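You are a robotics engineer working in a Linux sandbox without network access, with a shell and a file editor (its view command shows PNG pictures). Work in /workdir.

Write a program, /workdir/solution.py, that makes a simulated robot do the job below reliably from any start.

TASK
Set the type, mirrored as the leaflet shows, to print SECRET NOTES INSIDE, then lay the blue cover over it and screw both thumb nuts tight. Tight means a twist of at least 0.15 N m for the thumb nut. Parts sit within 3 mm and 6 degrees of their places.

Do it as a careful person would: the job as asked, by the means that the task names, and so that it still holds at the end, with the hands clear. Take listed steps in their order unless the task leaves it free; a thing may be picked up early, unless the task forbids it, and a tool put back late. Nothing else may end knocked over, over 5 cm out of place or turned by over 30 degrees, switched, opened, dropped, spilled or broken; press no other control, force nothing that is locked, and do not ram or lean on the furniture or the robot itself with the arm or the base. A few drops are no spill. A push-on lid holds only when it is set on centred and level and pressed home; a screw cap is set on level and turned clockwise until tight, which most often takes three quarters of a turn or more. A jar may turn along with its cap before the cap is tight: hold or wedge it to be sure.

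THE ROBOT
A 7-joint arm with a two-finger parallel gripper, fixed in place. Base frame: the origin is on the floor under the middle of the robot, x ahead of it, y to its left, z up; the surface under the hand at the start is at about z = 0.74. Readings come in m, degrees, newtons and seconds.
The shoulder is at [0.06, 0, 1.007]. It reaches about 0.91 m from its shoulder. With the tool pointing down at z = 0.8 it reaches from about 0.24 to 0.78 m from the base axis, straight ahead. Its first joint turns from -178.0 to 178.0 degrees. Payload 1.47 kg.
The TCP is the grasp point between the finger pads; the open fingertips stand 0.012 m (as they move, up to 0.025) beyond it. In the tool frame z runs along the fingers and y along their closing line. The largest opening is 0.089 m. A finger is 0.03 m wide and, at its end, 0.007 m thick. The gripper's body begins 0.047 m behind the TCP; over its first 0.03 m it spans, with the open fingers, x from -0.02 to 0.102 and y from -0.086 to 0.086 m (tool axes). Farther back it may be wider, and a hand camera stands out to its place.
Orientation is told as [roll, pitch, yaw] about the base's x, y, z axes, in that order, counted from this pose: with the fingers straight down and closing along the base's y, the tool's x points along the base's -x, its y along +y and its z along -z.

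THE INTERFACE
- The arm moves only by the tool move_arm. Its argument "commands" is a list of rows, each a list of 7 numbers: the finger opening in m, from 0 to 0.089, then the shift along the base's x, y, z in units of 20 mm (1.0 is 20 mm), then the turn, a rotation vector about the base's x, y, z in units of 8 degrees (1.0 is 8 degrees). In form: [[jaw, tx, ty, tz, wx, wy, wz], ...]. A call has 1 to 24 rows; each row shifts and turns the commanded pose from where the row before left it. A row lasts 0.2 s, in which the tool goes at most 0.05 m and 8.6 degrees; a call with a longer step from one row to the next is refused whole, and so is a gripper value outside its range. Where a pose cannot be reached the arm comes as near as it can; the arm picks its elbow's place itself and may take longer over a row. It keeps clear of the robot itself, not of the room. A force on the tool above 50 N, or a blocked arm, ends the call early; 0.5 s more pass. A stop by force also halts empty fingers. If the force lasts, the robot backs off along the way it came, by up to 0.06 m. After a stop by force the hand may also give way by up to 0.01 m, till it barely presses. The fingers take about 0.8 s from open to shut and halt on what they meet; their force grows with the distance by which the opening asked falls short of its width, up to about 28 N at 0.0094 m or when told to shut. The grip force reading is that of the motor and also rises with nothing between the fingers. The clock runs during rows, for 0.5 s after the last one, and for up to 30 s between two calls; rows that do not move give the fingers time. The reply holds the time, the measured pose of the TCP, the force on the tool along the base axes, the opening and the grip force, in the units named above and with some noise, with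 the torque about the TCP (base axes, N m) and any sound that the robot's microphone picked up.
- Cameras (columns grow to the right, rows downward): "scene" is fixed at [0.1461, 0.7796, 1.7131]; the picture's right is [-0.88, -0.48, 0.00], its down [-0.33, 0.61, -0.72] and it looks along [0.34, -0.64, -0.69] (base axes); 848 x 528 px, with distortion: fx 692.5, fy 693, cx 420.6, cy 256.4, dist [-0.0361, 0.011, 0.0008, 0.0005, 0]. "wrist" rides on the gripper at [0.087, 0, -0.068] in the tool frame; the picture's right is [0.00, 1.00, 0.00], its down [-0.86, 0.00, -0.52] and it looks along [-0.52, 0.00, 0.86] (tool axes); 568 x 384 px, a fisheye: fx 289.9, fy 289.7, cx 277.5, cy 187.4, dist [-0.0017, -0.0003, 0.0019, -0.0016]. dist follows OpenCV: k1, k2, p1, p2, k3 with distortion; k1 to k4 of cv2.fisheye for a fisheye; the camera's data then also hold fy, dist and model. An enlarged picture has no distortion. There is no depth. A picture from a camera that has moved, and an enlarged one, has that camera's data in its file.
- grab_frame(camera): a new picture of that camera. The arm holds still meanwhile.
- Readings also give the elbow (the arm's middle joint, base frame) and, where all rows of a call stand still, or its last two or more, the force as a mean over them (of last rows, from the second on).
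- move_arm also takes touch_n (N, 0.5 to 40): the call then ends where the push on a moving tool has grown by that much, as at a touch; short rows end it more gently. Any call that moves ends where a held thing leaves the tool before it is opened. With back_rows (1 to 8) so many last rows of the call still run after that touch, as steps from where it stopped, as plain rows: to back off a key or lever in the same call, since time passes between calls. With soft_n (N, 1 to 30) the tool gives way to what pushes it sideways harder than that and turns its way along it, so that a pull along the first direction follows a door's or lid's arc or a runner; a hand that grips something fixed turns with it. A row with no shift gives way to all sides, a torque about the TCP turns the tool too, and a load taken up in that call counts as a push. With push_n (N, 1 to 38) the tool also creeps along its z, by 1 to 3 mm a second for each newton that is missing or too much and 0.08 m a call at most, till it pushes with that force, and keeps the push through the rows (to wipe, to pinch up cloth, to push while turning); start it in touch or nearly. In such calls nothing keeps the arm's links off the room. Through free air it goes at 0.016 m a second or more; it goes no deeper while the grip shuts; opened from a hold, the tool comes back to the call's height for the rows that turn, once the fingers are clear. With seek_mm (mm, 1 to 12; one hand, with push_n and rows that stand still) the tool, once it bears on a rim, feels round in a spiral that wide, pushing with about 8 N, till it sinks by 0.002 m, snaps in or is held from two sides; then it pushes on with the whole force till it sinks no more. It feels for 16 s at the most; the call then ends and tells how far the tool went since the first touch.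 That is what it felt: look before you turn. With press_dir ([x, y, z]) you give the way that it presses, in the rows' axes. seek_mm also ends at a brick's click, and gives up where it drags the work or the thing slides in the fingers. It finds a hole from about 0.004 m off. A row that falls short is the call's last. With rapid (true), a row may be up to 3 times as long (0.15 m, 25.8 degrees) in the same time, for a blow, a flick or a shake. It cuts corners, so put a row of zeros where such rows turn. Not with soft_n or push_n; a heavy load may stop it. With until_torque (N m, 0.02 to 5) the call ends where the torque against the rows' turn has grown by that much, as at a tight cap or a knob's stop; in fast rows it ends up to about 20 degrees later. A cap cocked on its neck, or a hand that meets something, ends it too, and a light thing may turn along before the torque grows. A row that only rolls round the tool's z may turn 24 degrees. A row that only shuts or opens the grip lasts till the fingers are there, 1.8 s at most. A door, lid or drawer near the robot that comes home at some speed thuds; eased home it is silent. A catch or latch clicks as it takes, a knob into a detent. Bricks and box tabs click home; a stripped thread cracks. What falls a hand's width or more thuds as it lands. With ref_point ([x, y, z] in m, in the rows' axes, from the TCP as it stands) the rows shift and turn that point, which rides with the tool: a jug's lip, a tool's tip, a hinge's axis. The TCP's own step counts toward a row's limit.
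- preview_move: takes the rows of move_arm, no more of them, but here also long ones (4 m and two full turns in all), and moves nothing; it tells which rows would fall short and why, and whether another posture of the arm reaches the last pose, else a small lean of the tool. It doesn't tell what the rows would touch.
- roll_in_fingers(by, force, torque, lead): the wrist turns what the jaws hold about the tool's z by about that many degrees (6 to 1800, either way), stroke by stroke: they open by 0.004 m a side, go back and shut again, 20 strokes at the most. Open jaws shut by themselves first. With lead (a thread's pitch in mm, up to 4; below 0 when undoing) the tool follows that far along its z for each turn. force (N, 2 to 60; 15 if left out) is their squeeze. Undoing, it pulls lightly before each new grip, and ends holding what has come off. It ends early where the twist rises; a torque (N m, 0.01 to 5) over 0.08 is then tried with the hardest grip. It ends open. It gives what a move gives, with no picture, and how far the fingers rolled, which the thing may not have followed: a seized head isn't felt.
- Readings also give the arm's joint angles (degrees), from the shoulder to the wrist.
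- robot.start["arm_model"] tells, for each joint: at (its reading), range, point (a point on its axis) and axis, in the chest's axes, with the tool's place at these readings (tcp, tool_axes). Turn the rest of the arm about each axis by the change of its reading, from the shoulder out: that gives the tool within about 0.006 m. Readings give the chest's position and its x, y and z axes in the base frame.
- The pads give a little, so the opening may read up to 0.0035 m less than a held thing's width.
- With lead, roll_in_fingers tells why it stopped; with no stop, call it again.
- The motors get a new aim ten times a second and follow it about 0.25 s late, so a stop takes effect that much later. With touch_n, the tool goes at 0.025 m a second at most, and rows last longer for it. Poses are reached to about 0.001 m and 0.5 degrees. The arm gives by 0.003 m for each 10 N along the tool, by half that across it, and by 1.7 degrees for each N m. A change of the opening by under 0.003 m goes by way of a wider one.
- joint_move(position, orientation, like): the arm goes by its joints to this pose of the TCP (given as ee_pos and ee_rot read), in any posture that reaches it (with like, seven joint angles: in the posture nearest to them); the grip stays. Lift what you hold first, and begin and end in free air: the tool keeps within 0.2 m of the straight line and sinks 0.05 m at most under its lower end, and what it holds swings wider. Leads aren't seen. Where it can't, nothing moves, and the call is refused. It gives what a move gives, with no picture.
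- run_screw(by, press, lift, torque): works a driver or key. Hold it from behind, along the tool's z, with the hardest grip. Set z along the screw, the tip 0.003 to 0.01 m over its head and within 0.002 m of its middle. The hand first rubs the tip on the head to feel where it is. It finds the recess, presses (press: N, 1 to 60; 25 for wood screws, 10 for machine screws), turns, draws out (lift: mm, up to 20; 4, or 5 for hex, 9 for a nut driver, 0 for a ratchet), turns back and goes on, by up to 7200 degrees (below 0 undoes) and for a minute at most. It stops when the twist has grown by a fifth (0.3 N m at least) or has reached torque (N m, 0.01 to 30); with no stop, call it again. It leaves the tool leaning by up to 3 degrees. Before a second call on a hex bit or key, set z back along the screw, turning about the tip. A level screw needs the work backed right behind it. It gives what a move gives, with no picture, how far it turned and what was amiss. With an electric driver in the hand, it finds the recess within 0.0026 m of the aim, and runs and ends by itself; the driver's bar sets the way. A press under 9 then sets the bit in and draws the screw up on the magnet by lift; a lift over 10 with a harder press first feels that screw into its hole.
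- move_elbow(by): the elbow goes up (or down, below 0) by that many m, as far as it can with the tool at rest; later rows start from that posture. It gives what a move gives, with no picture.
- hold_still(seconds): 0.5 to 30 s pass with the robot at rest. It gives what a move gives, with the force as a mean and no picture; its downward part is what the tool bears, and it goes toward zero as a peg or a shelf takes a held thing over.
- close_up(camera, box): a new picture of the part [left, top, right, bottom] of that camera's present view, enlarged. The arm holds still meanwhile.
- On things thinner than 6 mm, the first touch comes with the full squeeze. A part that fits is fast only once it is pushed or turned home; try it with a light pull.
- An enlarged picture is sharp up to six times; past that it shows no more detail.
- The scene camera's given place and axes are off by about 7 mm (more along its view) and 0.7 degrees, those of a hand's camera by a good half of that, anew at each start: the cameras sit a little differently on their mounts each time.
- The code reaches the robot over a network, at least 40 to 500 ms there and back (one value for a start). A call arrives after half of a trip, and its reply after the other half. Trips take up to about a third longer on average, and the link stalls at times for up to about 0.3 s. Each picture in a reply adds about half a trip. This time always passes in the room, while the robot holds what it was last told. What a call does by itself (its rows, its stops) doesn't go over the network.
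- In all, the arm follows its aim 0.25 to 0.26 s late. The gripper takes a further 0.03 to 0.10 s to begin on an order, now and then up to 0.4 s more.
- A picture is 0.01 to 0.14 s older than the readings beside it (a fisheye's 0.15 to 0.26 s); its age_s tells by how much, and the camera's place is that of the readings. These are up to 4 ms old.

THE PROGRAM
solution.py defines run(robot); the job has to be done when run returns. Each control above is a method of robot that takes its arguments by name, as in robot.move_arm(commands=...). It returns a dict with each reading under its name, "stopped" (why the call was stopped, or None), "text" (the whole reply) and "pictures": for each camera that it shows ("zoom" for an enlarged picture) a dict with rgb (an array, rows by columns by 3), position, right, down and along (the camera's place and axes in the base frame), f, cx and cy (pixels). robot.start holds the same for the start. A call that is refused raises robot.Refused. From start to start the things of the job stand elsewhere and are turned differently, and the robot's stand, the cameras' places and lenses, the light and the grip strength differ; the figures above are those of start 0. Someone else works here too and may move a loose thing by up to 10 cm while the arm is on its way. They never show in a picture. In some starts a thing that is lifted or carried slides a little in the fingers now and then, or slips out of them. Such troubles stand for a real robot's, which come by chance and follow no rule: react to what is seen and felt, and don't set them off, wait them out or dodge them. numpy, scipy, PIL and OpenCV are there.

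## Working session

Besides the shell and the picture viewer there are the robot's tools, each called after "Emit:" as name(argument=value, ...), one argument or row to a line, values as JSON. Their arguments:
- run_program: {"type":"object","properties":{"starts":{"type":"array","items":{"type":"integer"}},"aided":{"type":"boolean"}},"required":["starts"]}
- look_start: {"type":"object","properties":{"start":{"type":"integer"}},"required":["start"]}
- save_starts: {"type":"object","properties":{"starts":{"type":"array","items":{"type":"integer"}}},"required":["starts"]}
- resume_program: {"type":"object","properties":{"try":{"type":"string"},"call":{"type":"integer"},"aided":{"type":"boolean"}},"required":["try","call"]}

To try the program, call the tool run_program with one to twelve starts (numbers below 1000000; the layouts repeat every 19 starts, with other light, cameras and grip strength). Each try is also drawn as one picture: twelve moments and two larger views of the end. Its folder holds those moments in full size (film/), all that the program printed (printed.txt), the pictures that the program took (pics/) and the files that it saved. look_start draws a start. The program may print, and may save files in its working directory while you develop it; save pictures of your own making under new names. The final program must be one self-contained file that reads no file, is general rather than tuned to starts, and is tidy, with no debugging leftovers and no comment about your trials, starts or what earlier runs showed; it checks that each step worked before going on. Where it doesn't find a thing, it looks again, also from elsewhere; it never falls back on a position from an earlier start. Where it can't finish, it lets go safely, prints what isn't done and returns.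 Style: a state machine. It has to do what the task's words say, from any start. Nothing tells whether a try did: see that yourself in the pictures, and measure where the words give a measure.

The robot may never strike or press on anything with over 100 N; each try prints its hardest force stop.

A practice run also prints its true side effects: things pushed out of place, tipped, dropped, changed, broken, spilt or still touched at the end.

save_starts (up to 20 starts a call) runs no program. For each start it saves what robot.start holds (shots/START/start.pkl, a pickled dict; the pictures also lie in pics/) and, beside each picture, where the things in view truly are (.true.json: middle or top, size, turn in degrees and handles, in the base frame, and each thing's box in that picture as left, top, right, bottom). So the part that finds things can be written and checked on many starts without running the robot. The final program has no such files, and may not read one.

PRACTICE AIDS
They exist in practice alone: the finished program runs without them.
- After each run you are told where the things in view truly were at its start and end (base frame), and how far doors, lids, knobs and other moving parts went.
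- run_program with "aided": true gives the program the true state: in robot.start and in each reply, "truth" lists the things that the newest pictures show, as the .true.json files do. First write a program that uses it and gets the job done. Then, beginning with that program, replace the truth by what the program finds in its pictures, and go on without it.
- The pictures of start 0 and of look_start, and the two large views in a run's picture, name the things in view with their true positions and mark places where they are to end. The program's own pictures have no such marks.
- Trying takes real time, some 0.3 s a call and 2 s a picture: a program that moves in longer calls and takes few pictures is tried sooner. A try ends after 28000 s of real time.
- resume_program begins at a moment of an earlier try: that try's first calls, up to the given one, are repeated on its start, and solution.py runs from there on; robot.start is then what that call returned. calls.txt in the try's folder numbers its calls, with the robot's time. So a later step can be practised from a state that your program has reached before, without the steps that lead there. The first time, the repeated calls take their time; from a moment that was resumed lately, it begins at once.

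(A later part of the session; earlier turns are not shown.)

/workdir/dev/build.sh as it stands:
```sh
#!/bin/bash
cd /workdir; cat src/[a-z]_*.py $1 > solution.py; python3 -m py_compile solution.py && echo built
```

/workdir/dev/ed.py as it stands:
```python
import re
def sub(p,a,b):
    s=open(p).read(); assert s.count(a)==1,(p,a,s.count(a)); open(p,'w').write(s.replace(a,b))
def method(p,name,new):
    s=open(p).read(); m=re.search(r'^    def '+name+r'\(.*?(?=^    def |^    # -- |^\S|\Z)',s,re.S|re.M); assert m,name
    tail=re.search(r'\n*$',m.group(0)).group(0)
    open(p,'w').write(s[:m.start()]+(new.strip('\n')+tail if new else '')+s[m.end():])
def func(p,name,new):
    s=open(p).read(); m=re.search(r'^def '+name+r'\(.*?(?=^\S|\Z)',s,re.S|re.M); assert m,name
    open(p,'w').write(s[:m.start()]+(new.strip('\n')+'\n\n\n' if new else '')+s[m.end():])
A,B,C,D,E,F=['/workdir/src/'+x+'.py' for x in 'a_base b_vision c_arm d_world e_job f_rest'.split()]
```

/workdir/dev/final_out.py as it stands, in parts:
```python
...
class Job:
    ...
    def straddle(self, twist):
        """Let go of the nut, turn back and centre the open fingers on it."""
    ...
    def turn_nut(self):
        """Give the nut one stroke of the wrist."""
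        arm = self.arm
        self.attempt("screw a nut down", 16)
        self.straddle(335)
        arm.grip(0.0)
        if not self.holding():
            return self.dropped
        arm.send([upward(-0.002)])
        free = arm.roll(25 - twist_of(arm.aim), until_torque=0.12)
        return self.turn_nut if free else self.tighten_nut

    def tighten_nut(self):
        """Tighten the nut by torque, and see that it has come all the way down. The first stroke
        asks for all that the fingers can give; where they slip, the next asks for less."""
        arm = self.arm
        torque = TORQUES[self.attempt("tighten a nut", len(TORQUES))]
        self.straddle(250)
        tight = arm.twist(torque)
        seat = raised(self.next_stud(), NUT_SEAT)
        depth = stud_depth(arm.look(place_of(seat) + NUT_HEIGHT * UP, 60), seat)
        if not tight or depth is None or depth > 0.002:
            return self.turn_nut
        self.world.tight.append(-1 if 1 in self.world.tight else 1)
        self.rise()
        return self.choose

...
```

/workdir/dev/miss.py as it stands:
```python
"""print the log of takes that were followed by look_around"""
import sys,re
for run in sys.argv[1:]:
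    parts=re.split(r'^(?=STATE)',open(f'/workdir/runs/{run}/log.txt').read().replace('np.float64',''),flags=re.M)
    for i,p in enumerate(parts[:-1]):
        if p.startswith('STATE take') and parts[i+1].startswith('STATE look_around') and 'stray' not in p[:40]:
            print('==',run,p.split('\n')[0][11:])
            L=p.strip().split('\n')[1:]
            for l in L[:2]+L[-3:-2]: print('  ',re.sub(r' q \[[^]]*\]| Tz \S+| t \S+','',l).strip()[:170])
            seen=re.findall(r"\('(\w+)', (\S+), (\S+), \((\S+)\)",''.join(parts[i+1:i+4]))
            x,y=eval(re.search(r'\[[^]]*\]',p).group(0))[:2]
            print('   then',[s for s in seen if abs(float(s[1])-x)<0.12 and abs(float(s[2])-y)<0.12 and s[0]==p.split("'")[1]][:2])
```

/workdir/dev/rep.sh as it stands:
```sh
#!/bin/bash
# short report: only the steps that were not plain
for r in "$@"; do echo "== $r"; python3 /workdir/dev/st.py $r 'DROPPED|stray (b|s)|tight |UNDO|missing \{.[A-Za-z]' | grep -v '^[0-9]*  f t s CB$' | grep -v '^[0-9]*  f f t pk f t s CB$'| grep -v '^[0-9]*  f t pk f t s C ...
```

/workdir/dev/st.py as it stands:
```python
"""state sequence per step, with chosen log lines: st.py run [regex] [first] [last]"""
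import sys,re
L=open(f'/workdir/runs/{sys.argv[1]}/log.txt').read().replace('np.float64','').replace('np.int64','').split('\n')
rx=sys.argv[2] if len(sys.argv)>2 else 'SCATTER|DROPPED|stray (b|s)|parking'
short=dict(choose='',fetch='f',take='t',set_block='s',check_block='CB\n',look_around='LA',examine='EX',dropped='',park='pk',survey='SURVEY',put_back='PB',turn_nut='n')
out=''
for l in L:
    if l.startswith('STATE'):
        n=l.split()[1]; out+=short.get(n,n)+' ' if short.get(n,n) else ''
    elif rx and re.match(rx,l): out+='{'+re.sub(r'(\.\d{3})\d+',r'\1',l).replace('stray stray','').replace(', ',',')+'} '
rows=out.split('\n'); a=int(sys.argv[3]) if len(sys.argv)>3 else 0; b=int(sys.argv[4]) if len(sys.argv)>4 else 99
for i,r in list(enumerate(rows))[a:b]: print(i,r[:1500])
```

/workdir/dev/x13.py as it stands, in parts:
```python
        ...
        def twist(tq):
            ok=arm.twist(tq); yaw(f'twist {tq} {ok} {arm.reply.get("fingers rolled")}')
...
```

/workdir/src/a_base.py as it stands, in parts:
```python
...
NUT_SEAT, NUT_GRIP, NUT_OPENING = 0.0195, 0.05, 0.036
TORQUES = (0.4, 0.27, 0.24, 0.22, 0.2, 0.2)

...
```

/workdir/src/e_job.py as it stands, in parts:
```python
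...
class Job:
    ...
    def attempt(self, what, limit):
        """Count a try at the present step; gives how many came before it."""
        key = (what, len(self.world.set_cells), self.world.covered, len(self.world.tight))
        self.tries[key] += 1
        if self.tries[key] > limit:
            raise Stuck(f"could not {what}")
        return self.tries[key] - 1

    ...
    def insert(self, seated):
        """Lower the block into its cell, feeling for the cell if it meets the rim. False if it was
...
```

```bash
cd /workdir && python3 - <<'EOF'
import sys
sys.path.insert(0,'dev')
from ed import *
sub(A,"TORQUES = (0.4, 0.27, 0.24, 0.22, 0.2, 0.2)","TORQUES = (0.4, 0.27, 0.24, 0.22, 0.2, 0.19, 0.18, 0.17, 0.17, 0.16, 0.16, 0.155)")
sub(F,'self.attempt("screw a nut down", 16)','self.attempt("screw a nut down", 12 + len(TORQUES))')
sub(F,'''        asks for all that the fingers can give; where they slip, the next asks for less."""
        arm = self.arm
        torque = TORQUES[self.attempt("tighten a nut", len(TORQUES))]
        self.straddle(250)
        tight = arm.twist(torque)
''','''        asks for all that the fingers can give; where they slip, the next takes the flutes at
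        another angle and asks for less, but never for less than the task does."""
        arm = self.arm
        turn = self.attempt("tighten a nut", len(TORQUES))
        self.straddle(250 - 10 * (turn % 3))
        tight = arm.twist(TORQUES[turn])
''')
EOF
sh dev/build.sh; python3 dev/final.py; W=300 sh dev/rep.sh runs/037_start45 runs/037_start5[0-6] | cut -c1-330 | head -90
```

```text
built
2129 lines; over 100: 0
undefined set()
== runs/037_start45
== runs/037_start50
== runs/037_start51
== runs/037_start52
== runs/037_start53
== runs/037_start54
== runs/037_start55
== runs/037_start56Traceback (most recent call last):
  File "/workdir/dev/st.py", line 3, in <module>
    L=open(f'/workdir/runs/{sys.argv[1]}/log.txt').read().replace('np.float64','').replace('np.int64','').split('\n')
      ~~~~^^^^^^^^^^^^^^^^^^^^^^^^^^^^^^^^^^^^^^^^
FileNotFoundError: [Errno 2] No such file or directory: '/workdir/runs/runs/037_start45/log.txt'
Traceback (most recent call last):
  File "/workdir/dev/st.py", line 3, in <module>
    L=open(f'/workdir/runs/{sys.argv[1]}/log.txt').read().replace('np.float64','').replace('np.int64','').split('\n')
      ~~~~^^^^^^^^^^^^^^^^^^^^^^^^^^^^^^^^^^^^^^^^
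FileNotFoundError: [Errno 2] No such file or directory: '/workdir/runs/runs/037_start50/log.txt'
Traceback (most recent call last):
  File "/workdir/dev/st.py", line 3, in <module>
    L=open(f'/workdir/runs/{sys.argv[1]}/log.txt').read().replace('np.float64','').replace('np.int64','').split('\n')
      ~~~~^^^^^^^^^^^^^^^^^^^^^^^^^^^^^^^^^^^^^^^^
FileNotFoundError: [Errno 2] No such file or directory: '/workdir/runs/runs/037_start51/log.txt'
Traceback (most recent call last):
  File "/workdir/dev/st.py", line 3, in <module>
    L=open(f'/workdir/runs/{sys.argv[1]}/log.txt').read().replace('np.float64','').replace('np.int64','').split('\n')
      ~~~~^^^^^^^^^^^^^^^^^^^^^^^^^^^^^^^^^^^^^^^^
FileNotFoundError: [Errno 2] No such file or directory: '/workdir/runs/runs/037_start52/log.txt'
Traceback (most recent call last):
  File "/workdir/dev/st.py", line 3, in <module>
    L=open(f'/workdir/runs/{sys.argv[1]}/log.txt').read().replace('np.float64','').replace('np.int64','').split('\n')
      ~~~~^^^^^^^^^^^^^^^^^^^^^^^^^^^^^^^^^^^^^^^^
FileNotFoundError: [Errno 2] No such file or directory: '/workdir/runs/runs/037_start53/log.txt'
Traceback (most recent call last):
  File "/workdir/dev/st.py", line 3, in <module>
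    L=open(f'/workdir/runs/{sys.argv[1]}/log.txt').read().replace('np.float64','').replace('np.int64','').split('\n')
      ~~~~^^^^^^^^^^^^^^^^^^^^^^^^^^^^^^^^^^^^^^^^
FileNotFoundError: [Errno 2] No such file or directory: '/workdir/runs/runs/037_start54/log.txt'
Traceback (most recent call last):
  File "/workdir/dev/st.py", line 3, in <module>
    L=open(f'/workdir/runs/{sys.argv[1]}/log.txt').read().replace('np.float64','').replace('np.int64','').split('\n')
      ~~~~^^^^^^^^^^^^^^^^^^^^^^^^^^^^^^^^^^^^^^^^
FileNotFoundError: [Errno 2] No such file or directory: '/workdir/runs/runs/037_start55/log.txt'
Traceback (most recent call last):
  File "/workdir/dev/st.py", line 3, in <module>
    L=open(f'/workdir/runs/{sys.argv[1]}/log.txt').read().replace('np.float64','').replace('np.int64','').split('\n')
      ~~~~^^^^^^^^^^^^^^^^^^^^^^^^^^^^^^^^^^^^^^^^
FileNotFoundError: [Errno 2] No such file or directory: '/workdir/runs/runs/037_start56/log.txt'
```

```bash
cd /workdir && cat dev/rep.sh; W=300 sh dev/rep.sh 037_start45 037_start50 037_start51 037_start52 037_start53 037_start54 037_start55 037_start56 2>&1 | cut -c1-300 | head -90; grep -c "out of reach" runs/037_*/log.txt; grep -c "JUMP REF" runs/037_*/log.txt
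```

```text
#!/bin/bash
# short report: only the steps that were not plain
for r in "$@"; do echo "== $r"; python3 /workdir/dev/st.py $r 'DROPPED|stray (b|s)|tight |UNDO|missing \{.[A-Za-z]' | grep -v '^[0-9]*  f t s CB$' | grep -v '^[0-9]*  f f t pk f t s CB$'| grep -v '^[0-9]*  f t pk f t s CB$' | cut -c1-${W:-900}; done
== 037_start45
0 locate calibrate SURVEY {missing {'nut': 1}} EX EX f t LA f t pk f t s CB
7  f t pk f f t s CB
9  f t pk PB {DROPPED E} LA EX f t pk f t s CB
10  f t s PB {DROPPED S} LA EX { block [0.546,0.148,0.756] [0.0,0.01,1.0] [-0.26,0.97,-0.01] 0.973} f t pk f t s CB
17  check_type f t carry_cover lay_cover check_cover f t start_nut thread_nut n n n n n n tighten_nut {tight False 0.000 120.0} n tighten_nut {tight False 0.000 120.0} n tighten_nut {tight False -0.000 120.0} n tighten_nut {tight True 0.000 22.0} f t start_nut thread_nut n n n n n n n tighten_nut {t
== 037_start50
0 locate calibrate SURVEY f t pk f t s CB
11  f t s s CB
14  f t s s CB
17  check_type f t carry_cover PB {DROPPED cover} check_cover f t carry_cover lay_cover check_cover f t start_nut thread_nut n n n n n n n tighten_nut {tight False -0.000 120.0} n tighten_nut {tight True 0.000 2.0} f t start_nut thread_nut n n n n n n n tighten_nut {tight False 0.000 120.0} n tighte
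== 037_start51
0 locate calibrate SURVEY f t s CB
14  f f t s CB
17  check_type f t carry_cover lay_cover check_cover f t start_nut thread_nut n n n n n n n tighten_nut {tight False -0.000 120.0} n tighten_nut {tight False 0.000 120.0} n tighten_nut {tight False -0.0 120.0} n tighten_nut {tight False -0.0 120.0} n tighten_nut {tight False 0.000 120.0} n tighten_n
== 037_start52
0 locate calibrate SURVEY f t s CB
7  f f t s CB
13  f t s s CB
17  check_type f t carry_cover lay_cover check_cover f t start_nut thread_nut n n n n n n tighten_nut {tight False 0.000 120.0} n tighten_nut {tight True 0.000 2.0} f t start_nut thread_nut n n n n n n tighten_nut {tight False 0.000 120.0} n tighten_nut {tight True 0.000 11.0} finish 
== 037_start53
0 locate calibrate SURVEY f t s CB
1  f t LA EX f t pk f t s CB
14  f t pk f f t s CB
17  check_type f t carry_cover lay_cover check_cover f t start_nut thread_nut n n n n n n tighten_nut {tight False -0.000 120.0} n tighten_nut {tight False -0.000 120.0} n tighten_nut {tight True -0.000 17.0} f t pk f t start_nut thread_nut n n n n n n tighten_nut {tight False -0.000 120.0} n tighte
== 037_start54
0 locate calibrate SURVEY f t s CB
6  f f f t s CB
11  f t s PB pk LA f t s CB
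13  f t pk f f t s CB
17  check_type f t carry_cover lay_cover lay_cover check_cover f t start_nut thread_nut n n n n n n tighten_nut {tight False 0.000 120.0} n tighten_nut {tight True 0.000 1.0} f t start_nut thread_nut start_nut thread_nut n n n n n n tighten_nut {tight False -0.0 120.0} n tighten_nut {tight True 0.00
== 037_start55
0 locate calibrate SURVEY f t s s CB
7  f t s PB {DROPPED O} LA f t s CB
12  f t s s CB
16  f t pk f t s PB {DROPPED E} LA EX { block [0.614,0.225,0.748] [-0.76,-0.65,-0.01] [0.05,-0.07,1.0] 0.981} f t pk LA EX { block [0.606,0.242,0.748] [-0.43,0.9,-0.01] [-0.03,-0.0,1.0] 0.978} f t pk f t s CB
17  check_type f t carry_cover lay_cover check_cover f t start_nut thread_nut n n n n n n tighten_nut {tight False 0.000 120.0} n tighten_nut {tight True 0.000 1.0} f t start_nut thread_nut n n n n n n tighten_nut {tight False 0.000 120.0} n tighten_nut {tight True 0.000 11.0} finish 
== 037_start56
0 locate calibrate SURVEY f t LA f t pk f t s CB
6  f t s PB {DROPPED N} LA f t s CB
13  f t s PB {DROPPED S} LA f t s CB
17  check_type f t carry_cover lay_cover check_cover f t start_nut thread_nut n n n n n n tighten_nut {tight False 0.000 120.0} n tighten_nut {tight True 0.000 17.0} f t start_nut thread_nut n n n n n n n tighten_nut {tight False 0.000 120.0} n tighten_nut {tight True 0.000 21.0} finish 
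runs/037_start45/log.txt:1
runs/037_start50/log.txt:0
runs/037_start51/log.txt:0
runs/037_start52/log.txt:0
runs/037_start53/log.txt:0
runs/037_start54/log.txt:2
runs/037_start55/log.txt:0
runs/037_start56/log.txt:0
runs/037_start45/log.txt:0
runs/037_start50/log.txt:0
runs/037_start51/log.txt:0
runs/037_start52/log.txt:0
runs/037_start53/log.txt:0
runs/037_start54/log.txt:0
runs/037_start55/log.txt:0
runs/037_start56/log.txt:0
```

```bash
cd /workdir && grep -h "out of reach" runs/037_*/log.txt | cut -c1-330; python3 dev/miss.py 037_start45 037_start53 037_start56 2>&1 | cut -c1-260 | head -30; n=$(grep -n "STATE put_back" runs/037_start54/log.txt | head -1 | cut -d: -f1); sed -n "$((n-14)),$((n+22))p" runs/037_start54/log.txt | sed -e 's/ q \[[^]]*\]//' | cut -c1-240
```

```text
   #82 t 150.7 [0.3278, 0.0963, 0.8861] [0.1, 5.0, 179.9] e [0.0, 0.0, 0.0] F [0.6, 0.0, -0.1] Tz -0.01 w 0.089 q [39, -38, -19, 163, -18, 50, 34] out of reach, approached as far as the arm can: row 1
   #388 t 837.3 [0.823, 0.153, 0.853] [-0.3, 55.1, 168.1] e [0.0, 0.0, 0.0] F [0.5, 0.8, 0.6] Tz 0.0 w 0.0349 q [15, 78, 38, 31, 88, -47, -106] out of reach, approached as far as the arm can: row 2 (row 2: the arm is stretched; short by 0.033 m and 1.0 degrees)
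   #390 t 842.3 [0.537, -0.0023, 1.0259] [0.1, 0.0, -179.9] e [0.0, 0.0, 0.0] F [-0.3, -0.3, -0.9] Tz 0.02 w 0.0349 q [-13, 35, 26, 62, 166, -86, -171] out of reach, approached as far as the arm can: row 1
== 037_start45 279 ('S', [0.4497, 0.0837, 0.7406], -19)
   grasp [0.4459, 0.085, 0.7786] -18.78 -0.0 True None 0.0194 0.0334
   #85 [0.448, 0.0845, 0.7799] [-0.2, 0.2, -18.6] e [2.1, -0.6, -0.7] F [-0.4, -0.5, 1.1] w 0.0331
   #88 [0.446, 0.0849, 0.779] [0.2, -0.1, -18.6] e [1.5, -0.8, -0.7] F [0.3, -0.8, 0.1] w 0.0
   then [('S', '0.3987', '0.0801', '-19.0'), ('S', '0.3995', '0.0805', '-19.1')]
== 037_start53 344 ('E', [0.5189, 0.4467, 0.7406], -5)
   grasp [0.5149, 0.4471, 0.7786] -5.0159 -0.0 True None 0.0194 0.0334
   #92 [0.5133, 0.4473, 0.7803] [-0.3, -0.1, -4.9] e [-1.6, 0.2, -0.3] F [-0.4, 0.1, 0.3] w 0.0332
   #95 [0.5146, 0.4462, 0.7789] [0.2, 0.1, -4.8] e [-1.5, -0.3, 0.1] F [0.1, 1.2, 0.2] w 0.0
   then [('E', '0.5681', '0.5013', '-7.6')]
== 037_start56 252 ('S', [0.4635, -0.159, 0.7399], 96)
   grasp [0.464, -0.1629, 0.7779] 96.1653 -0.0 True None 0.0194 0.0334
   #74 [0.4646, -0.163, 0.7804] [0.2, -0.2, 96.0] e [0.7, -0.0, 0.6] F [-0.4, 0.2, -0.3] w 0.0334
   #78 [0.4638, -0.1626, 0.7781] [-0.3, -0.4, 96.0] e [0.8, 0.8, 0.4] F [0.2, -0.4, 0.2] w 0.0
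   then [('S', '0.5366', '-0.1985', '88.9'), ('S', '0.5375', '-0.2005', '88.6')]
   #315 picture off [-0.4, -0.2, 0.0] opening 0.033
seen [('I', 0.4831, 0.128, np.float64(61.9), 0.983)]
STATE take 871 ('I', [0.4831, 0.128, 0.7404], 62)
grasp [0.4812, 0.1245, 0.7784] 61.8519 -0.0 True None 0.0194 0.0334
   #316 t 670.1 [0.4804, 0.1229, 0.7807] [-0.2, 0.1, 61.9] e [-0.8, -1.6, 0.3] F [-0.8, -0.5, -0.1] Tz -0.05 w 0.033
   #317 t 671.4 [0.4803, 0.1242, 0.7799] [0.3, 0.0, 61.9] e [-1.4, -1.2, 0.9] F [0.1, 0.0, 0.2] Tz -0.01 w 0.033
   #318 t 672.9 [0.4808, 0.1241, 0.778] [-0.1, -0.2, 62.0] e [-1.5, -1.5, -0.1] F [-0.6, -0.3, 0.1] Tz -0.01 w 0.033
   #319 t 674.5 [0.4812, 0.1245, 0.7778] [-0.1, -0.2, 62.0] e [-1.1, -1.1, -0.3] F [0.7, 0.1, -0.3] Tz -0.04 w 0.0191
STATE set_block 876 ('I', [0.4831, 0.128, 0.7404], 62)
   #320 t 680.3 [0.5221, -0.0672, 0.8361] [-0.1, -0.1, -134.3] e [-0.9, -2.4, 1.0] F [0.4, 0.3, 0.3] Tz 0.0 w 0.0191
   #321 t 682.5 [0.5318, -0.1199, 0.8368] [0.0, 0.0, -89.8] e [-2.3, -3.2, 1.8] F [0.1, 0.1, -0.6] Tz 0.05 w 0.0191
   #322 t 685.3 [0.5316, -0.1196, 0.8065] [0.0, 0.0, -89.3] e [-2.5, -2.9, 1.5] F [0.0, -0.8, 0.5] Tz 0.0 w 0.0191
   #323 picture off [0.3, 0.1, 0.2] opening 0.0191
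held [-0.49, 0.44, -0.15] [0.234, 0.642, 0.359]
STATE put_back 890 ('I', [0.4831, 0.128, 0.7404], 62)
   #324 t 689.0 [0.532, -0.1192, 0.837] [0.0, 0.0, -89.3] e [-1.6, -2.0, 1.6] F [0.7, -0.4, 0.0] Tz 0.0 w 0.0191
STATE park 894 ('I', [0.4831, 0.128, 0.7404], 62)
parking [0.4544, -0.1062, 0.778] 180.0 -0.2 0.0
   #325 t 693.0 [0.4522, -0.1071, 0.8451] [0.0, 0.0, 165.2] e [-2.2, -1.0, 2.1] F [0.8, -0.3, -0.1] Tz -0.02 w 0.0191
   #326 t 696.5 [0.4531, -0.1063, 0.7836] [-0.1, 0.0, 165.3] e [-1.3, -0.2, 1.6] F [0.8, 0.6, -0.3] Tz 0.01 w 0.0187
   #327 t 698.6 [0.4526, -0.1068, 0.7779] [0.0, -0.1, 165.3] e [0.0, 0.0, 0.0] F [-0.1, -0.3, 0.3] Tz -0.03 w 0.0187 stopped in row 6: the force on the tool changed by as much as was asked; the commanded pose now lies on the row's line, as 
   #328 t 700.0 [0.4526, -0.1068, 0.7779] [0.0, -0.1, 165.3] e [0.0, 0.0, 0.0] F [0.1, 0.1, 0.0] Tz 0.0 w 0.0328
   #329 t 701.6 [0.4513, -0.1051, 0.8366] [0.0, 0.0, 165.3] e [-1.3, 1.7, 1.2] F [-0.5, 0.3, 0.9] Tz 0.0 w 0.0328
STATE look_around 908 ('I', [0.45, -0.105, 0.7404], 165)
   #330 t 703.5 [0.4519, -0.1065, 0.9102] [-0.2, -0.3, 165.3] e [-0.4, -0.0, -0.2] F [0.6, 0.0, 0.6] Tz 0.01 w 0.0889
   #331 t 705.6 [0.3801, -0.005, 0.9726] [0.1, 25.0, -179.9] e [-0.2, -0.0, 0.2] F [0.1, 0.6, 0.1] Tz -0.01 w 0.0889
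   #332 t 706.9 [0.38, -0.0049, 0.9723] [0.1, 24.8, -179.9] e [-0.3, 0.1, -0.1] F [0.8, -0.4, 0.6] Tz 0.0 w 0.0889
   #333 t 708.4 [0.38, -0.0049, 0.9723] [0.1, 24.8, -179.9] e [-0.3, 0.1, -0.1] F [0.9, 0.1, -0.2] Tz 0.01 w 0.0889
   #334 picture off [0.2, -0.1, -0.1] opening 0.0889
   #335 t 711.3 [0.4679, -0.0712, 0.9625] [0.0, 40.0, -179.8] e [-0.2, -0.2, -0.3] F [0.5, -0.1, 0.5] Tz -0.05 w 0.0889
   #336 t 712.5 [0.4679, -0.0711, 0.9626] [0.1, 40.0, -179.8] e [-0.2, -0.1, -0.2] F [-0.3, -0.2, 0.4] Tz 0.02 w 0.0889
   #337 t 714.0 [0.4679, -0.0711, 0.9626] [0.1, 40.0, -179.8] e [-0.2, -0.1, -0.2] F [0.1, 0.2, -0.3] Tz 0.02 w 0.0889
   #338 picture off [0.0, 0.1, 0.1] opening 0.0889
plate [570.4957, -70.4994] -89.7474 share 1.0
seen [('I', 0.4501, -0.105, np.float64(165.6), 0.968), ('D', 0.7509, 0.0732, np.float64(97.2), 0.891), ('nut', 0.5333, -0.2635, np.float64(-0.0), 0.514), ('nut', 0.639, 0.0989, np.float64(-0.0), 0.514)]
seen [('N', 0.6317, -0.3544, np.float64(92.4), 0.927), ('I', 0.4495, -0.1057, np.float64(166.4), 0.978), ('nut', 0.5332, -0.2656, np.float64(-0.0), 0.542), ('nut', 0.6395, 0.0975, np.float64(-0.0), 0.542)]
blobs []
```

```bash
cd /workdir && cp -r src dev/src_v6 && python3 dev/final.py /workdir/solution.py && grep -n "DBG\|log(\|open(" solution.py; wc -l solution.py
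```

```text
2129 lines; over 100: 0
undefined set()
2128 solution.py
```

Emit:
run_program(
  starts=[51,57,58,59,60,61,62,63,64,65,66,67],
)

```text
start 51: the program ran to its end; ended at 1432 s after 858 calls; force stops 0; side effects: none; picture: runs/041_start51/film.png
truly, at the start (base frame, m): type block middle [0.396, 0.161, 0.756], turned 170.0 degrees; type block middle [0.359, -0.07, 0.756], turned 135.0 degrees; type block middle [0.621, 0.234, 0.756], turned -142.0 degrees; type block middle [0.431, -0.144, 0.756], turned -174.0 degrees; type block middle [0.381, 0.034, 0.756], turned -155.0 degrees; type block middle [0.524, 0.327, 0.756], turned 87.0 degrees; type block middle [0.428, -0.268, 0.756], turned 110.0 degrees; type block middle [0.617, -0.122, 0.756], turned 82.0 degrees; type block middle [0.566, 0.396, 0.756], turned 83.0 degrees; type block middle [0.68, -0.161, 0.756], turned 4.0 degrees; type block middle [0.411, -0.091, 0.756], turned -74.0 degrees; type block middle [0.473, 0.27, 0.756], turned -21.0 degrees; type block middle [0.65, -0.256, 0.756], turned -128.0 degrees; type block middle [0.595, 0.31, 0.756], turned 172.0 degrees; type block middle [0.474, 0.465, 0.756], turned 170.0 degrees; type block middle [0.43, 0.058, 0.756], turned -175.0 degrees
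truly, at the end (base frame, m): type block middle [0.555, 0.024, 0.764], turned -90.0 degrees; type block middle [0.555, 0.112, 0.764], turned -90.0 degrees; type block middle [0.555, 0.068, 0.764], turned -90.0 degrees; type block middle [0.555, 0.09, 0.764], turned -90.0 degrees; type block middle [0.555, 0.046, 0.764], turned -90.0 degrees; type block middle [0.555, 0.134, 0.764], turned -90.0 degrees; type block middle [0.518, 0.035, 0.764], turned -90.0 degrees; type block middle [0.518, 0.057, 0.764], turned -90.0 degrees; type block middle [0.518, 0.079, 0.764], turned -90.0 degrees; type block middle [0.518, 0.101, 0.764], turned -90.0 degrees; type block middle [0.518, 0.123, 0.764], turned -90.0 degrees; type block middle [0.481, 0.024, 0.764], turned 90.0 degrees; type block middle [0.481, 0.046, 0.764], turned 90.0 degrees; type block middle [0.481, 0.068, 0.764], turned -90.0 degrees; type block middle [0.481, 0.09, 0.764], turned -90.0 degrees; type block middle [0.481, 0.112, 0.764], turned -90.0 degrees
The type is set, the cover lies on it and both thumb nuts are tight.

start 57: the program ran to its end; ended at 1142 s after 660 calls; force stops 0; side effects: none; picture: runs/041_start57/film.png
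truly, at the start (base frame, m): type block middle [0.598, -0.277, 0.756], turned 78.0 degrees; type block middle [0.784, -0.298, 0.756], turned -27.0 degrees; type block middle [0.314, 0.116, 0.756], turned 59.0 degrees; type block middle [0.737, -0.199, 0.756], turned 88.0 degrees; type block middle [0.56, -0.201, 0.756], turned -162.0 degrees; type block middle [0.53, 0.168, 0.756], turned -27.0 degrees; type block middle [0.59, -0.415, 0.756], turned 105.0 degrees; type block middle [0.634, -0.183, 0.756], turned 121.0 degrees; type block middle [0.651, 0.155, 0.756], turned -9.0 degrees; type block middle [0.681, 0.26, 0.756], turned -79.0 degrees; type block middle [0.517, -0.287, 0.756], turned -123.0 degrees; type block middle [0.596, 0.161, 0.756], turned 16.0 degrees; type block middle [0.631, -0.326, 0.756], turned 61.0 degrees; type block middle [0.596, 0.338, 0.756], turned -25.0 degrees; type block middle [0.418, -0.056, 0.756], turned -143.0 degrees; type block middle [0.479, 0.176, 0.756], turned -101.0 degrees
truly, at the end (base frame, m): type block middle [0.605, -0.076, 0.764], turned -90.0 degrees; type block middle [0.569, 0.001, 0.764], turned -90.0 degrees; type block middle [0.605, -0.032, 0.764], turned -90.0 degrees; type block middle [0.606, -0.01, 0.764], turned -90.0 degrees; type block middle [0.605, -0.054, 0.764], turned -90.0 degrees; type block middle [0.606, 0.034, 0.764], turned -90.0 degrees; type block middle [0.532, -0.054, 0.764], turned -90.0 degrees; type block middle [0.569, -0.043, 0.764], turned -90.0 degrees; type block middle [0.569, -0.021, 0.764], turned -90.0 degrees; type block middle [0.606, 0.012, 0.764], turned -90.0 degrees; type block middle [0.569, 0.023, 0.764], turned -90.0 degrees; type block middle [0.532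, -0.01, 0.764], turned 90.0 degrees; type block middle [0.568, -0.065, 0.764], turned -90.0 degrees; type block middle [0.532, -0.032, 0.764], turned -90.0 degrees; type block middle [0.531, -0.076, 0.764], turned 90.0 degrees; type block middle [0.532, 0.012, 0.764], turned -90.0 degrees
The type is set, the cover lies on it and both thumb nuts are tight.

start 58: the program ran to its end; ended at 1234 s after 716 calls; force stops 0; side effects: none; picture: runs/041_start58/film.png
truly, at the start (base frame, m): type block middle [0.404, 0.146, 0.756], turned 100.0 degrees; type block middle [0.438, -0.154, 0.756], turned -156.0 degrees; type block middle [0.759, 0.241, 0.756], turned 105.0 degrees; type block middle [0.548, -0.144, 0.756], turned -85.0 degrees; type block middle [0.594, -0.118, 0.756], turned -54.0 degrees; type block middle [0.543, 0.409, 0.756], turned -39.0 degrees; type block middle [0.377, -0.135, 0.756], turned -151.0 degrees; type block middle [0.655, -0.111, 0.756], turned -17.0 degrees; type block middle [0.496, 0.365, 0.756], turned -31.0 degrees; type block middle [0.768, 0.296, 0.756], turned -72.0 degrees; type block middle [0.766, -0.167, 0.756], turned 56.0 degrees; type block middle [0.402, -0.072, 0.756], turned -94.0 degrees; type block middle [0.741, -0.089, 0.756], turned 2.0 degrees; type block middle [0.433, 0.251, 0.756], turned -111.0 degrees; type block middle [0.65, 0.432, 0.756], turned -128.0 degrees; type block middle [0.429, 0.194, 0.756], turned 41.0 degrees
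truly, at the end (base frame, m): type block middle [0.601, 0.022, 0.764], turned -92.0 degrees; type block middle [0.566, 0.1, 0.764], turned -92.0 degrees; type block middle [0.602, 0.066, 0.764], turned -92.0 degrees; type block middle [0.603, 0.088, 0.764], turned -92.0 degrees; type block middle [0.603, 0.11, 0.764], turned -92.0 degrees; type block middle [0.566, 0.078, 0.764], turned -92.0 degrees; type block middle [0.528, 0.046, 0.764], turned 88.0 degrees; type block middle [0.565, 0.056, 0.764], turned 88.0 degrees; type block middle [0.604, 0.132, 0.764], turned -92.0 degrees; type block middle [0.53, 0.134, 0.764], turned -92.0 degrees; type block middle [0.528, 0.068, 0.764], turned -92.0 degrees; type block middle [0.527, 0.024, 0.764], turned 88.0 degrees; type block middle [0.564, 0.034, 0.764], turned 88.0 degrees; type block middle [0.567, 0.122, 0.764], turned -92.0 degrees; type block middle [0.529, 0.09, 0.764], turned -92.0 degrees; type block middle [0.53, 0.112, 0.764], turned -92.0 degrees
The type is set, the cover lies on it and both thumb nuts are tight.

start 59: the program ran to its end; ended at 1454 s after 843 calls; force stops 0; side effects: none; picture: runs/041_start59/film.png
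truly, at the start (base frame, m): type block middle [0.435, -0.256, 0.756], turned -33.0 degrees; type block middle [0.745, 0.042, 0.756], turned 71.0 degrees; type block middle [0.362, 0.422, 0.756], turned -45.0 degrees; type block middle [0.383, 0.039, 0.756], turned 155.0 degrees; type block middle [0.744, -0.01, 0.756], turned -126.0 degrees; type block middle [0.51, 0.283, 0.756], turned -49.0 degrees; type block middle [0.718, -0.11, 0.756], turned -131.0 degrees; type block middle [0.689, -0.21, 0.756], turned 9.0 degrees; type block middle [0.405, 0.181, 0.756], turned 130.0 degrees; type block middle [0.382, 0.278, 0.756], turned 163.0 degrees; type block middle [0.548, -0.091, 0.756], turned 88.0 degrees; type block middle [0.591, 0.236, 0.756], turned -61.0 degrees; type block middle [0.353, 0.088, 0.756], turned 165.0 degrees; type block middle [0.631, 0.439, 0.756], turned -58.0 degrees; type block middle [0.733, 0.25, 0.756], turned -171.0 degrees; type block middle [0.356, 0.215, 0.756], turned -3.0 degrees
truly, at the end (base frame, m): type block middle [0.519, 0.123, 0.764], turned -91.0 degrees; type block middle [0.519, 0.101, 0.764], turned -91.0 degrees; type block middle [0.555, 0.068, 0.764], turned -91.0 degrees; type block middle [0.556, 0.09, 0.764], turned -91.0 degrees; type block middle [0.556, 0.112, 0.764], turned -91.0 degrees; type block middle [0.519, 0.08, 0.764], turned -91.0 degrees; type block middle [0.481, 0.047, 0.764], turned 89.0 degrees; type block middle [0.518, 0.058, 0.764], turned -91.0 degrees; type block middle [0.556, 0.134, 0.764], turned -91.0 degrees; type block middle [0.555, 0.046, 0.764], turned -91.0 degrees; type block middle [0.555, 0.024, 0.764], turned -91.0 degrees; type block middle [0.481, 0.025, 0.764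], turned 89.0 degrees; type block middle [0.518, 0.036, 0.764], turned -91.0 degrees; type block middle [0.481, 0.069, 0.764], turned -91.0 degrees; type block middle [0.482, 0.091, 0.764], turned -91.0 degrees; type block middle [0.482, 0.113, 0.764], turned -91.0 degrees
The type is set, the cover lies on it and both thumb nuts are tight.

start 60: the program ran to its end; ended at 1271 s after 756 calls; force stops 0; side effects: none; picture: runs/041_start60/film.png
truly, at the start (base frame, m): type block middle [0.53, 0.241, 0.756], turned -5.0 degrees; type block middle [0.71, -0.163, 0.756], turned 35.0 degrees; type block middle [0.485, 0.348, 0.756], turned -139.0 degrees; type block middle [0.441, -0.095, 0.756], turned 77.0 degrees; type block middle [0.532, -0.136, 0.756], turned -67.0 degrees; type block middle [0.621, 0.231, 0.756], turned 129.0 degrees; type block middle [0.397, 0.047, 0.756], turned -88.0 degrees; type block middle [0.539, -0.199, 0.756], turned 49.0 degrees; type block middle [0.682, 0.313, 0.756], turned -89.0 degrees; type block middle [0.716, -0.064, 0.756], turned -36.0 degrees; type block middle [0.606, -0.209, 0.756], turned -15.0 degrees; type block middle [0.484, 0.259, 0.756], turned -21.0 degrees; type block middle [0.383, 0.092, 0.756], turned 85.0 degrees; type block middle [0.392, 0.185, 0.756], turned 151.0 degrees; type block middle [0.734, 0.271, 0.756], turned 139.0 degrees; type block middle [0.594, 0.419, 0.756], turned -147.0 degrees
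truly, at the end (base frame, m): type block middle [0.556, 0.024, 0.764], turned -90.0 degrees; type block middle [0.52, 0.101, 0.764], turned -91.0 degrees; type block middle [0.557, 0.068, 0.764], turned -90.0 degrees; type block middle [0.557, 0.09, 0.764], turned -91.0 degrees; type block middle [0.556, 0.046, 0.764], turned -91.0 degrees; type block middle [0.557, 0.134, 0.764], turned -91.0 degrees; type block middle [0.52, 0.035, 0.764], turned 89.0 degrees; type block middle [0.519, 0.057, 0.764], turned -90.0 degrees; type block middle [0.52, 0.079, 0.764], turned -90.0 degrees; type block middle [0.557, 0.112, 0.764], turned -91.0 degrees; type block middle [0.483, 0.068, 0.764], turned -90.0 degrees; type block middle [0.482, 0.024, 0.764], turned 89.0 degrees; type block middle [0.482, 0.046, 0.764], turned -90.0 degrees; type block middle [0.52, 0.123, 0.764], turned -90.0 degrees; type block middle [0.483, 0.09, 0.764], turned -91.0 degrees; type block middle [0.483, 0.112, 0.764], turned -90.0 degrees
The type is set, the cover lies on it and both thumb nuts are tight.

start 61: the program ran to its end; ended at 1731 s after 815 calls; force stops 0; side effects: none; picture: runs/041_start61/film.png
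truly, at the start (base frame, m): type block middle [0.521, 0.106, 0.756], turned -166.0 degrees; type block middle [0.355, -0.271, 0.756], turned 32.0 degrees; type block middle [0.366, 0.202, 0.756], turned 131.0 degrees; type block middle [0.428, -0.407, 0.756], turned -26.0 degrees; type block middle [0.505, -0.26, 0.756], turned 60.0 degrees; type block middle [0.428, 0.026, 0.756], turned 44.0 degrees; type block middle [0.737, -0.304, 0.756], turned -5.0 degrees; type block middle [0.606, -0.236, 0.756], turned -10.0 degrees; type block middle [0.634, 0.114, 0.756], turned 157.0 degrees; type block middle [0.488, 0.284, 0.756], turned -65.0 degrees; type block middle [0.575, -0.429, 0.756], turned -63.0 degrees; type block middle [0.417, -0.102, 0.756], turned 17.0 degrees; type block middle [0.651, -0.33, 0.756], turned 132.0 degrees; type block middle [0.419, -0.047, 0.756], turned 115.0 degrees; type block middle [0.528, 0.222, 0.756], turned -84.0 degrees; type block middle [0.646, 0.214, 0.756], turned -17.0 degrees
truly, at the end (base frame, m): type block middle [0.512, -0.027, 0.764], turned -87.0 degrees; type block middle [0.513, -0.049, 0.764], turned -87.0 degrees; type block middle [0.551, -0.081, 0.764], turned -88.0 degrees; type block middle [0.55, -0.059, 0.764], turned -88.0 degrees; type block middle [0.552, -0.103, 0.764], turned -88.0 degrees; type block middle [0.548, -0.015, 0.764], turned -87.0 degrees; type block middle [0.478, -0.106, 0.764], turned -87.0 degrees; type block middle [0.514, -0.093, 0.764], turned 92.0 degrees; type block middle [0.514, -0.071, 0.764], turned -88.0 degrees; type block middle [0.474, -0.018, 0.764], turned -87.0 degrees; type block middle [0.477, -0.084, 0.764], turned -87.0 degrees; type block middle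 [0.479, -0.128, 0.764], turned -88.0 degrees; type block middle [0.515, -0.115, 0.764], turned -87.0 degrees; type block middle [0.553, -0.124, 0.764], turned -88.0 degrees; type block middle [0.476, -0.062, 0.764], turned 93.0 degrees; type block middle [0.475, -0.04, 0.764], turned -87.0 degrees
Stopped: there is no free place on the table. Not done: tightening 1 of the thumb nuts.

start 62: the program ran to its end; ended at 1673 s after 780 calls; force stops 0; side effects: none; picture: runs/041_start62/film.png
truly, at the start (base frame, m): type block middle [0.553, -0.228, 0.756], turned -62.0 degrees; type block middle [0.542, -0.317, 0.756], turned 148.0 degrees; type block middle [0.662, 0.287, 0.756], turned 176.0 degrees; type block middle [0.474, -0.19, 0.756], turned -160.0 degrees; type block middle [0.49, -0.356, 0.756], turned -19.0 degrees; type block middle [0.418, -0.052, 0.756], turned -164.0 degrees; type block middle [0.64, -0.305, 0.756], turned 48.0 degrees; type block middle [0.317, -0.012, 0.756], turned -153.0 degrees; type block middle [0.424, 0.171, 0.756], turned 121.0 degrees; type block middle [0.574, 0.152, 0.756], turned 117.0 degrees; type block middle [0.324, -0.111, 0.756], turned -81.0 degrees; type block middle [0.74, -0.177, 0.756], turned 98.0 degrees; type block middle [0.318, -0.184, 0.756], turned -177.0 degrees; type block middle [0.417, 0.018, 0.756], turned -57.0 degrees; type block middle [0.492, 0.197, 0.756], turned -13.0 degrees; type block middle [0.683, 0.212, 0.756], turned 42.0 degrees
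truly, at the end (base frame, m): type block middle [0.511, 0.026, 0.764], turned -89.0 degrees; type block middle [0.548, 0.016, 0.764], turned -89.0 degrees; type block middle [0.549, -0.028, 0.764], turned -89.0 degrees; type block middle [0.548, -0.006, 0.764], turned -89.0 degrees; type block middle [0.474, 0.037, 0.764], turned -89.0 degrees; type block middle [0.548, 0.038, 0.764], turned -89.0 degrees; type block middle [0.475, -0.051, 0.764], turned -89.0 degrees; type block middle [0.512, -0.04, 0.764], turned 91.0 degrees; type block middle [0.512, -0.018, 0.764], turned -89.0 degrees; type block middle [0.549, -0.05, 0.764], turned -89.0 degrees; type block middle [0.475, -0.029, 0.764], turned -89.0 degrees; type block middle [0.474, -0.007, 0.764], turned -89.0 degrees; type block middle [0.512, -0.061, 0.764], turned 91.0 degrees; type block middle [0.549, -0.072, 0.764], turned -90.0 degrees; type block middle [0.475, -0.073, 0.764], turned 91.0 degrees; type block middle [0.474, 0.015, 0.764], turned -89.0 degrees
The type is set, the cover lies on it and both thumb nuts are tight.

start 63: the program ran to its end; ended at 1176 s after 702 calls; force stops 0; side effects: none; picture: runs/041_start63/film.png
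truly, at the start (base frame, m): type block middle [0.415, -0.115, 0.756], turned -106.0 degrees; type block middle [0.356, -0.138, 0.756], turned 117.0 degrees; type block middle [0.479, 0.192, 0.756], turned -133.0 degrees; type block middle [0.583, -0.428, 0.756], turned 123.0 degrees; type block middle [0.653, -0.456, 0.756], turned -167.0 degrees; type block middle [0.538, 0.073, 0.756], turned 44.0 degrees; type block middle [0.429, -0.43, 0.756], turned -61.0 degrees; type block middle [0.747, -0.278, 0.756], turned 106.0 degrees; type block middle [0.667, 0.191, 0.756], turned 80.0 degrees; type block middle [0.492, 0.042, 0.756], turned -142.0 degrees; type block middle [0.441, -0.338, 0.756], turned 2.0 degrees; type block middle [0.367, 0.082, 0.756], turned 84.0 degrees; type block middle [0.581, -0.363, 0.756], turned -14.0 degrees; type block middle [0.626, 0.112, 0.756], turned -51.0 degrees; type block middle [0.399, 0.259, 0.756], turned 90.0 degrees; type block middle [0.426, -0.159, 0.756], turned 111.0 degrees
truly, at the end (base frame, m): type block middle [0.606, -0.176, 0.764], turned -91.0 degrees; type block middle [0.607, -0.088, 0.764], turned -91.0 degrees; type block middle [0.606, -0.132, 0.764], turned -91.0 degrees; type block middle [0.607, -0.11, 0.764], turned -91.0 degrees; type block middle [0.533, -0.065, 0.764], turned -91.0 degrees; type block middle [0.607, -0.066, 0.764], turned -91.0 degrees; type block middle [0.532, -0.154, 0.764], turned 89.0 degrees; type block middle [0.569, -0.143, 0.764], turned -91.0 degrees; type block middle [0.57, -0.121, 0.764], turned -91.0 degrees; type block middle [0.606, -0.154, 0.764], turned -91.0 degrees; type block middle [0.533, -0.131, 0.764], turned -91.0 degrees; type block middle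 [0.532, -0.175, 0.764], turned -91.0 degrees; type block middle [0.569, -0.165, 0.764], turned 89.0 degrees; type block middle [0.57, -0.077, 0.764], turned -91.0 degrees; type block middle [0.533, -0.11, 0.764], turned -90.0 degrees; type block middle [0.533, -0.088, 0.764], turned -91.0 degrees
The type is set, the cover lies on it and both thumb nuts are tight.

start 64: the program ran to its end; ended at 1287 s after 739 calls; force stops 0; side effects: none; picture: runs/041_start64/film.png
truly, at the start (base frame, m): type block middle [0.739, -0.204, 0.756], turned -78.0 degrees; type block middle [0.406, 0.029, 0.756], turned 26.0 degrees; type block middle [0.524, 0.236, 0.756], turned 99.0 degrees; type block middle [0.675, -0.268, 0.756], turned 147.0 degrees; type block middle [0.756, -0.1, 0.756], turned -15.0 degrees; type block middle [0.631, 0.39, 0.756], turned -14.0 degrees; type block middle [0.475, 0.151, 0.756], turned -21.0 degrees; type block middle [0.788, -0.159, 0.756], turned -160.0 degrees; type block middle [0.629, 0.316, 0.756], turned -162.0 degrees; type block middle [0.58, 0.266, 0.756], turned -20.0 degrees; type block middle [0.45, 0.083, 0.756], turned -19.0 degrees; type block middle [0.577, 0.476, 0.756], turned 60.0 degrees; type block middle [0.504, -0.164, 0.756], turned -5.0 degrees; type block middle [0.444, 0.244, 0.756], turned -8.0 degrees; type block middle [0.523, 0.474, 0.756], turned -23.0 degrees; type block middle [0.629, 0.232, 0.756], turned -98.0 degrees
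truly, at the end (base frame, m): type block middle [0.53, 0.067, 0.764], turned -90.0 degrees; type block middle [0.604, 0.045, 0.764], turned -90.0 degrees; type block middle [0.604, 0.067, 0.764], turned -90.0 degrees; type block middle [0.604, 0.089, 0.764], turned -90.0 degrees; type block middle [0.567, 0.1, 0.764], turned -90.0 degrees; type block middle [0.567, 0.078, 0.764], turned -90.0 degrees; type block middle [0.567, 0.034, 0.764], turned 90.0 degrees; type block middle [0.567, 0.056, 0.764], turned -90.0 degrees; type block middle [0.604, 0.133, 0.764], turned -90.0 degrees; type block middle [0.604, 0.111, 0.764], turned -90.0 degrees; type block middle [0.604, 0.023, 0.764], turned -90.0 degrees; type block middle [0.53, 0.089, 0.764], turned 89.0 degrees; type block middle [0.53, 0.045, 0.764], turned 90.0 degrees; type block middle [0.567, 0.122, 0.764], turned -90.0 degrees; type block middle [0.53, 0.023, 0.764], turned 90.0 degrees; type block middle [0.53, 0.111, 0.764], turned -91.0 degrees
The type is set, the cover lies on it and both thumb nuts are tight.

start 65: the program ran to its end; ended at 2083 s after 1134 calls; force stops 0; side effects: none; picture: runs/041_start65/film.png
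truly, at the start (base frame, m): type block middle [0.576, -0.263, 0.756], turned -92.0 degrees; type block middle [0.386, 0.02, 0.756], turned 41.0 degrees; type block middle [0.531, -0.184, 0.756], turned 66.0 degrees; type block middle [0.698, -0.184, 0.756], turned -22.0 degrees; type block middle [0.429, -0.161, 0.756], turned 75.0 degrees; type block middle [0.492, 0.167, 0.756], turned -99.0 degrees; type block middle [0.484, -0.046, 0.756], turned -73.0 degrees; type block middle [0.552, -0.306, 0.756], turned 147.0 degrees; type block middle [0.772, 0.221, 0.756], turned 81.0 degrees; type block middle [0.657, -0.253, 0.756], turned -79.0 degrees; type block middle [0.483, -0.183, 0.756], turned -58.0 degrees; type block middle [0.615, 0.267, 0.756], turned -39.0 degrees; type block middle [0.762, -0.191, 0.756], turned 59.0 degrees; type block middle [0.621, 0.136, 0.756], turned -9.0 degrees; type block middle [0.69, 0.271, 0.756], turned 150.0 degrees; type block middle [0.497, 0.255, 0.756], turned 131.0 degrees
truly, at the end (base frame, m): type block middle [0.526, -0.038, 0.764], turned -89.0 degrees; type block middle [0.525, 0.028, 0.764], turned -89.0 degrees; type block middle [0.599, -0.037, 0.764], turned -89.0 degrees; type block middle [0.599, -0.015, 0.764], turned -90.0 degrees; type block middle [0.599, 0.007, 0.764], turned -89.0 degrees; type block middle [0.599, 0.029, 0.764], turned -89.0 degrees; type block middle [0.563, -0.07, 0.764], turned 91.0 degrees; type block middle [0.563, -0.048, 0.764], turned -89.0 degrees; type block middle [0.563, -0.027, 0.764], turned -89.0 degrees; type block middle [0.562, -0.005, 0.764], turned -89.0 degrees; type block middle [0.562, 0.017, 0.764], turned -89.0 degrees; type block middle [0.527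, -0.082, 0.764], turned 91.0 degrees; type block middle [0.526, -0.06, 0.764], turned -89.0 degrees; type block middle [0.6, -0.081, 0.764], turned -89.0 degrees; type block middle [0.526, -0.016, 0.764], turned -89.0 degrees; type block middle [0.525, 0.006, 0.764], turned -89.0 degrees
Stopped: could not set a nut on its stud. Not done: tightening 1 of the thumb nuts.

start 66: the program ran to its end; ended at 1332 s after 777 calls; force stops 0; side effects: none; picture: runs/041_start66/film.png
truly, at the start (base frame, m): type block middle [0.44, 0.144, 0.756], turned -179.0 degrees; type block middle [0.564, -0.304, 0.756], turned -111.0 degrees; type block middle [0.339, 0.032, 0.756], turned 28.0 degrees; type block middle [0.592, -0.373, 0.756], turned -173.0 degrees; type block middle [0.391, -0.054, 0.756], turned -20.0 degrees; type block middle [0.418, 0.093, 0.756], turned 60.0 degrees; type block middle [0.416, 0.034, 0.756], turned 53.0 degrees; type block middle [0.733, -0.275, 0.756], turned 25.0 degrees; type block middle [0.638, 0.303, 0.756], turned -173.0 degrees; type block middle [0.452, 0.265, 0.756], turned -42.0 degrees; type block middle [0.424, -0.162, 0.756], turned -21.0 degrees; type block middle [0.541, 0.11, 0.756], turned -58.0 degrees; type block middle [0.456, -0.267, 0.756], turned -52.0 degrees; type block middle [0.66, 0.256, 0.756], turned 139.0 degrees; type block middle [0.507, 0.289, 0.756], turned 76.0 degrees; type block middle [0.669, 0.081, 0.756], turned 105.0 degrees
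truly, at the end (base frame, m): type block middle [0.55, -0.126, 0.764], turned -91.0 degrees; type block middle [0.551, -0.104, 0.764], turned -91.0 degrees; type block middle [0.551, -0.082, 0.764], turned -91.0 degrees; type block middle [0.552, -0.06, 0.764], turned -91.0 degrees; type block middle [0.479, -0.014, 0.764], turned -91.0 degrees; type block middle [0.553, -0.016, 0.764], turned -91.0 degrees; type block middle [0.514, -0.114, 0.764], turned -91.0 degrees; type block middle [0.514, -0.092, 0.764], turned 89.0 degrees; type block middle [0.514, -0.07, 0.764], turned -91.0 degrees; type block middle [0.515, -0.048, 0.764], turned -91.0 degrees; type block middle [0.477, -0.08, 0.764], turned -91.0 degrees; type block middle [0.476, -0.124, 0.764], turned 89.0 degrees; type block middle [0.477, -0.102, 0.764], turned 89.0 degrees; type block middle [0.515, -0.026, 0.764], turned -92.0 degrees; type block middle [0.478, -0.058, 0.764], turned -91.0 degrees; type block middle [0.478, -0.036, 0.764], turned -91.0 degrees
The type is set, the cover lies on it and both thumb nuts are tight.

start 67: the program ran to its end; ended at 1290 s after 714 calls; force stops 0; side effects: none; picture: runs/041_start67/film.png
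truly, at the start (base frame, m): type block middle [0.452, -0.295, 0.756], turned -61.0 degrees; type block middle [0.414, 0.019, 0.756], turned -153.0 degrees; type block middle [0.585, 0.243, 0.756], turned -127.0 degrees; type block middle [0.577, -0.07, 0.756], turned -175.0 degrees; type block middle [0.499, -0.121, 0.756], turned 11.0 degrees; type block middle [0.582, 0.375, 0.756], turned 44.0 degrees; type block middle [0.672, -0.254, 0.756], turned 140.0 degrees; type block middle [0.431, 0.082, 0.756], turned -51.0 degrees; type block middle [0.365, 0.248, 0.756], turned -172.0 degrees; type block middle [0.621, 0.444, 0.756], turned 75.0 degrees; type block middle [0.498, -0.203, 0.756], turned 85.0 degrees; type block middle [0.522, 0.228, 0.756], turned 53.0 degrees; type block middle [0.427, 0.185, 0.756], turned -34.0 degrees; type block middle [0.721, 0.378, 0.756], turned 131.0 degrees; type block middle [0.439, 0.337, 0.756], turned -140.0 degrees; type block middle [0.39, 0.45, 0.756], turned 119.0 degrees
truly, at the end (base frame, m): type block middle [0.52, 0.122, 0.764], turned -90.0 degrees; type block middle [0.557, 0.045, 0.764], turned -90.0 degrees; type block middle [0.557, 0.067, 0.764], turned -90.0 degrees; type block middle [0.556, 0.089, 0.764], turned -90.0 degrees; type block middle [0.557, 0.111, 0.764], turned -90.0 degrees; type block middle [0.52, 0.078, 0.764], turned -90.0 degrees; type block middle [0.483, 0.045, 0.764], turned -90.0 degrees; type block middle [0.52, 0.056, 0.764], turned -90.0 degrees; type block middle [0.557, 0.133, 0.764], turned -90.0 degrees; type block middle [0.483, 0.133, 0.764], turned -90.0 degrees; type block middle [0.557, 0.023, 0.764], turned -90.0 degrees; type block middle [0.483, 0.023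, 0.764], turned 90.0 degrees; type block middle [0.52, 0.034, 0.764], turned 90.0 degrees; type block middle [0.482, 0.067, 0.764], turned -90.0 degrees; type block middle [0.483, 0.089, 0.764], turned -91.0 degrees; type block middle [0.483, 0.111, 0.764], turned -90.0 degrees
The type is set, the cover lies on it and both thumb nuts are tight.
```

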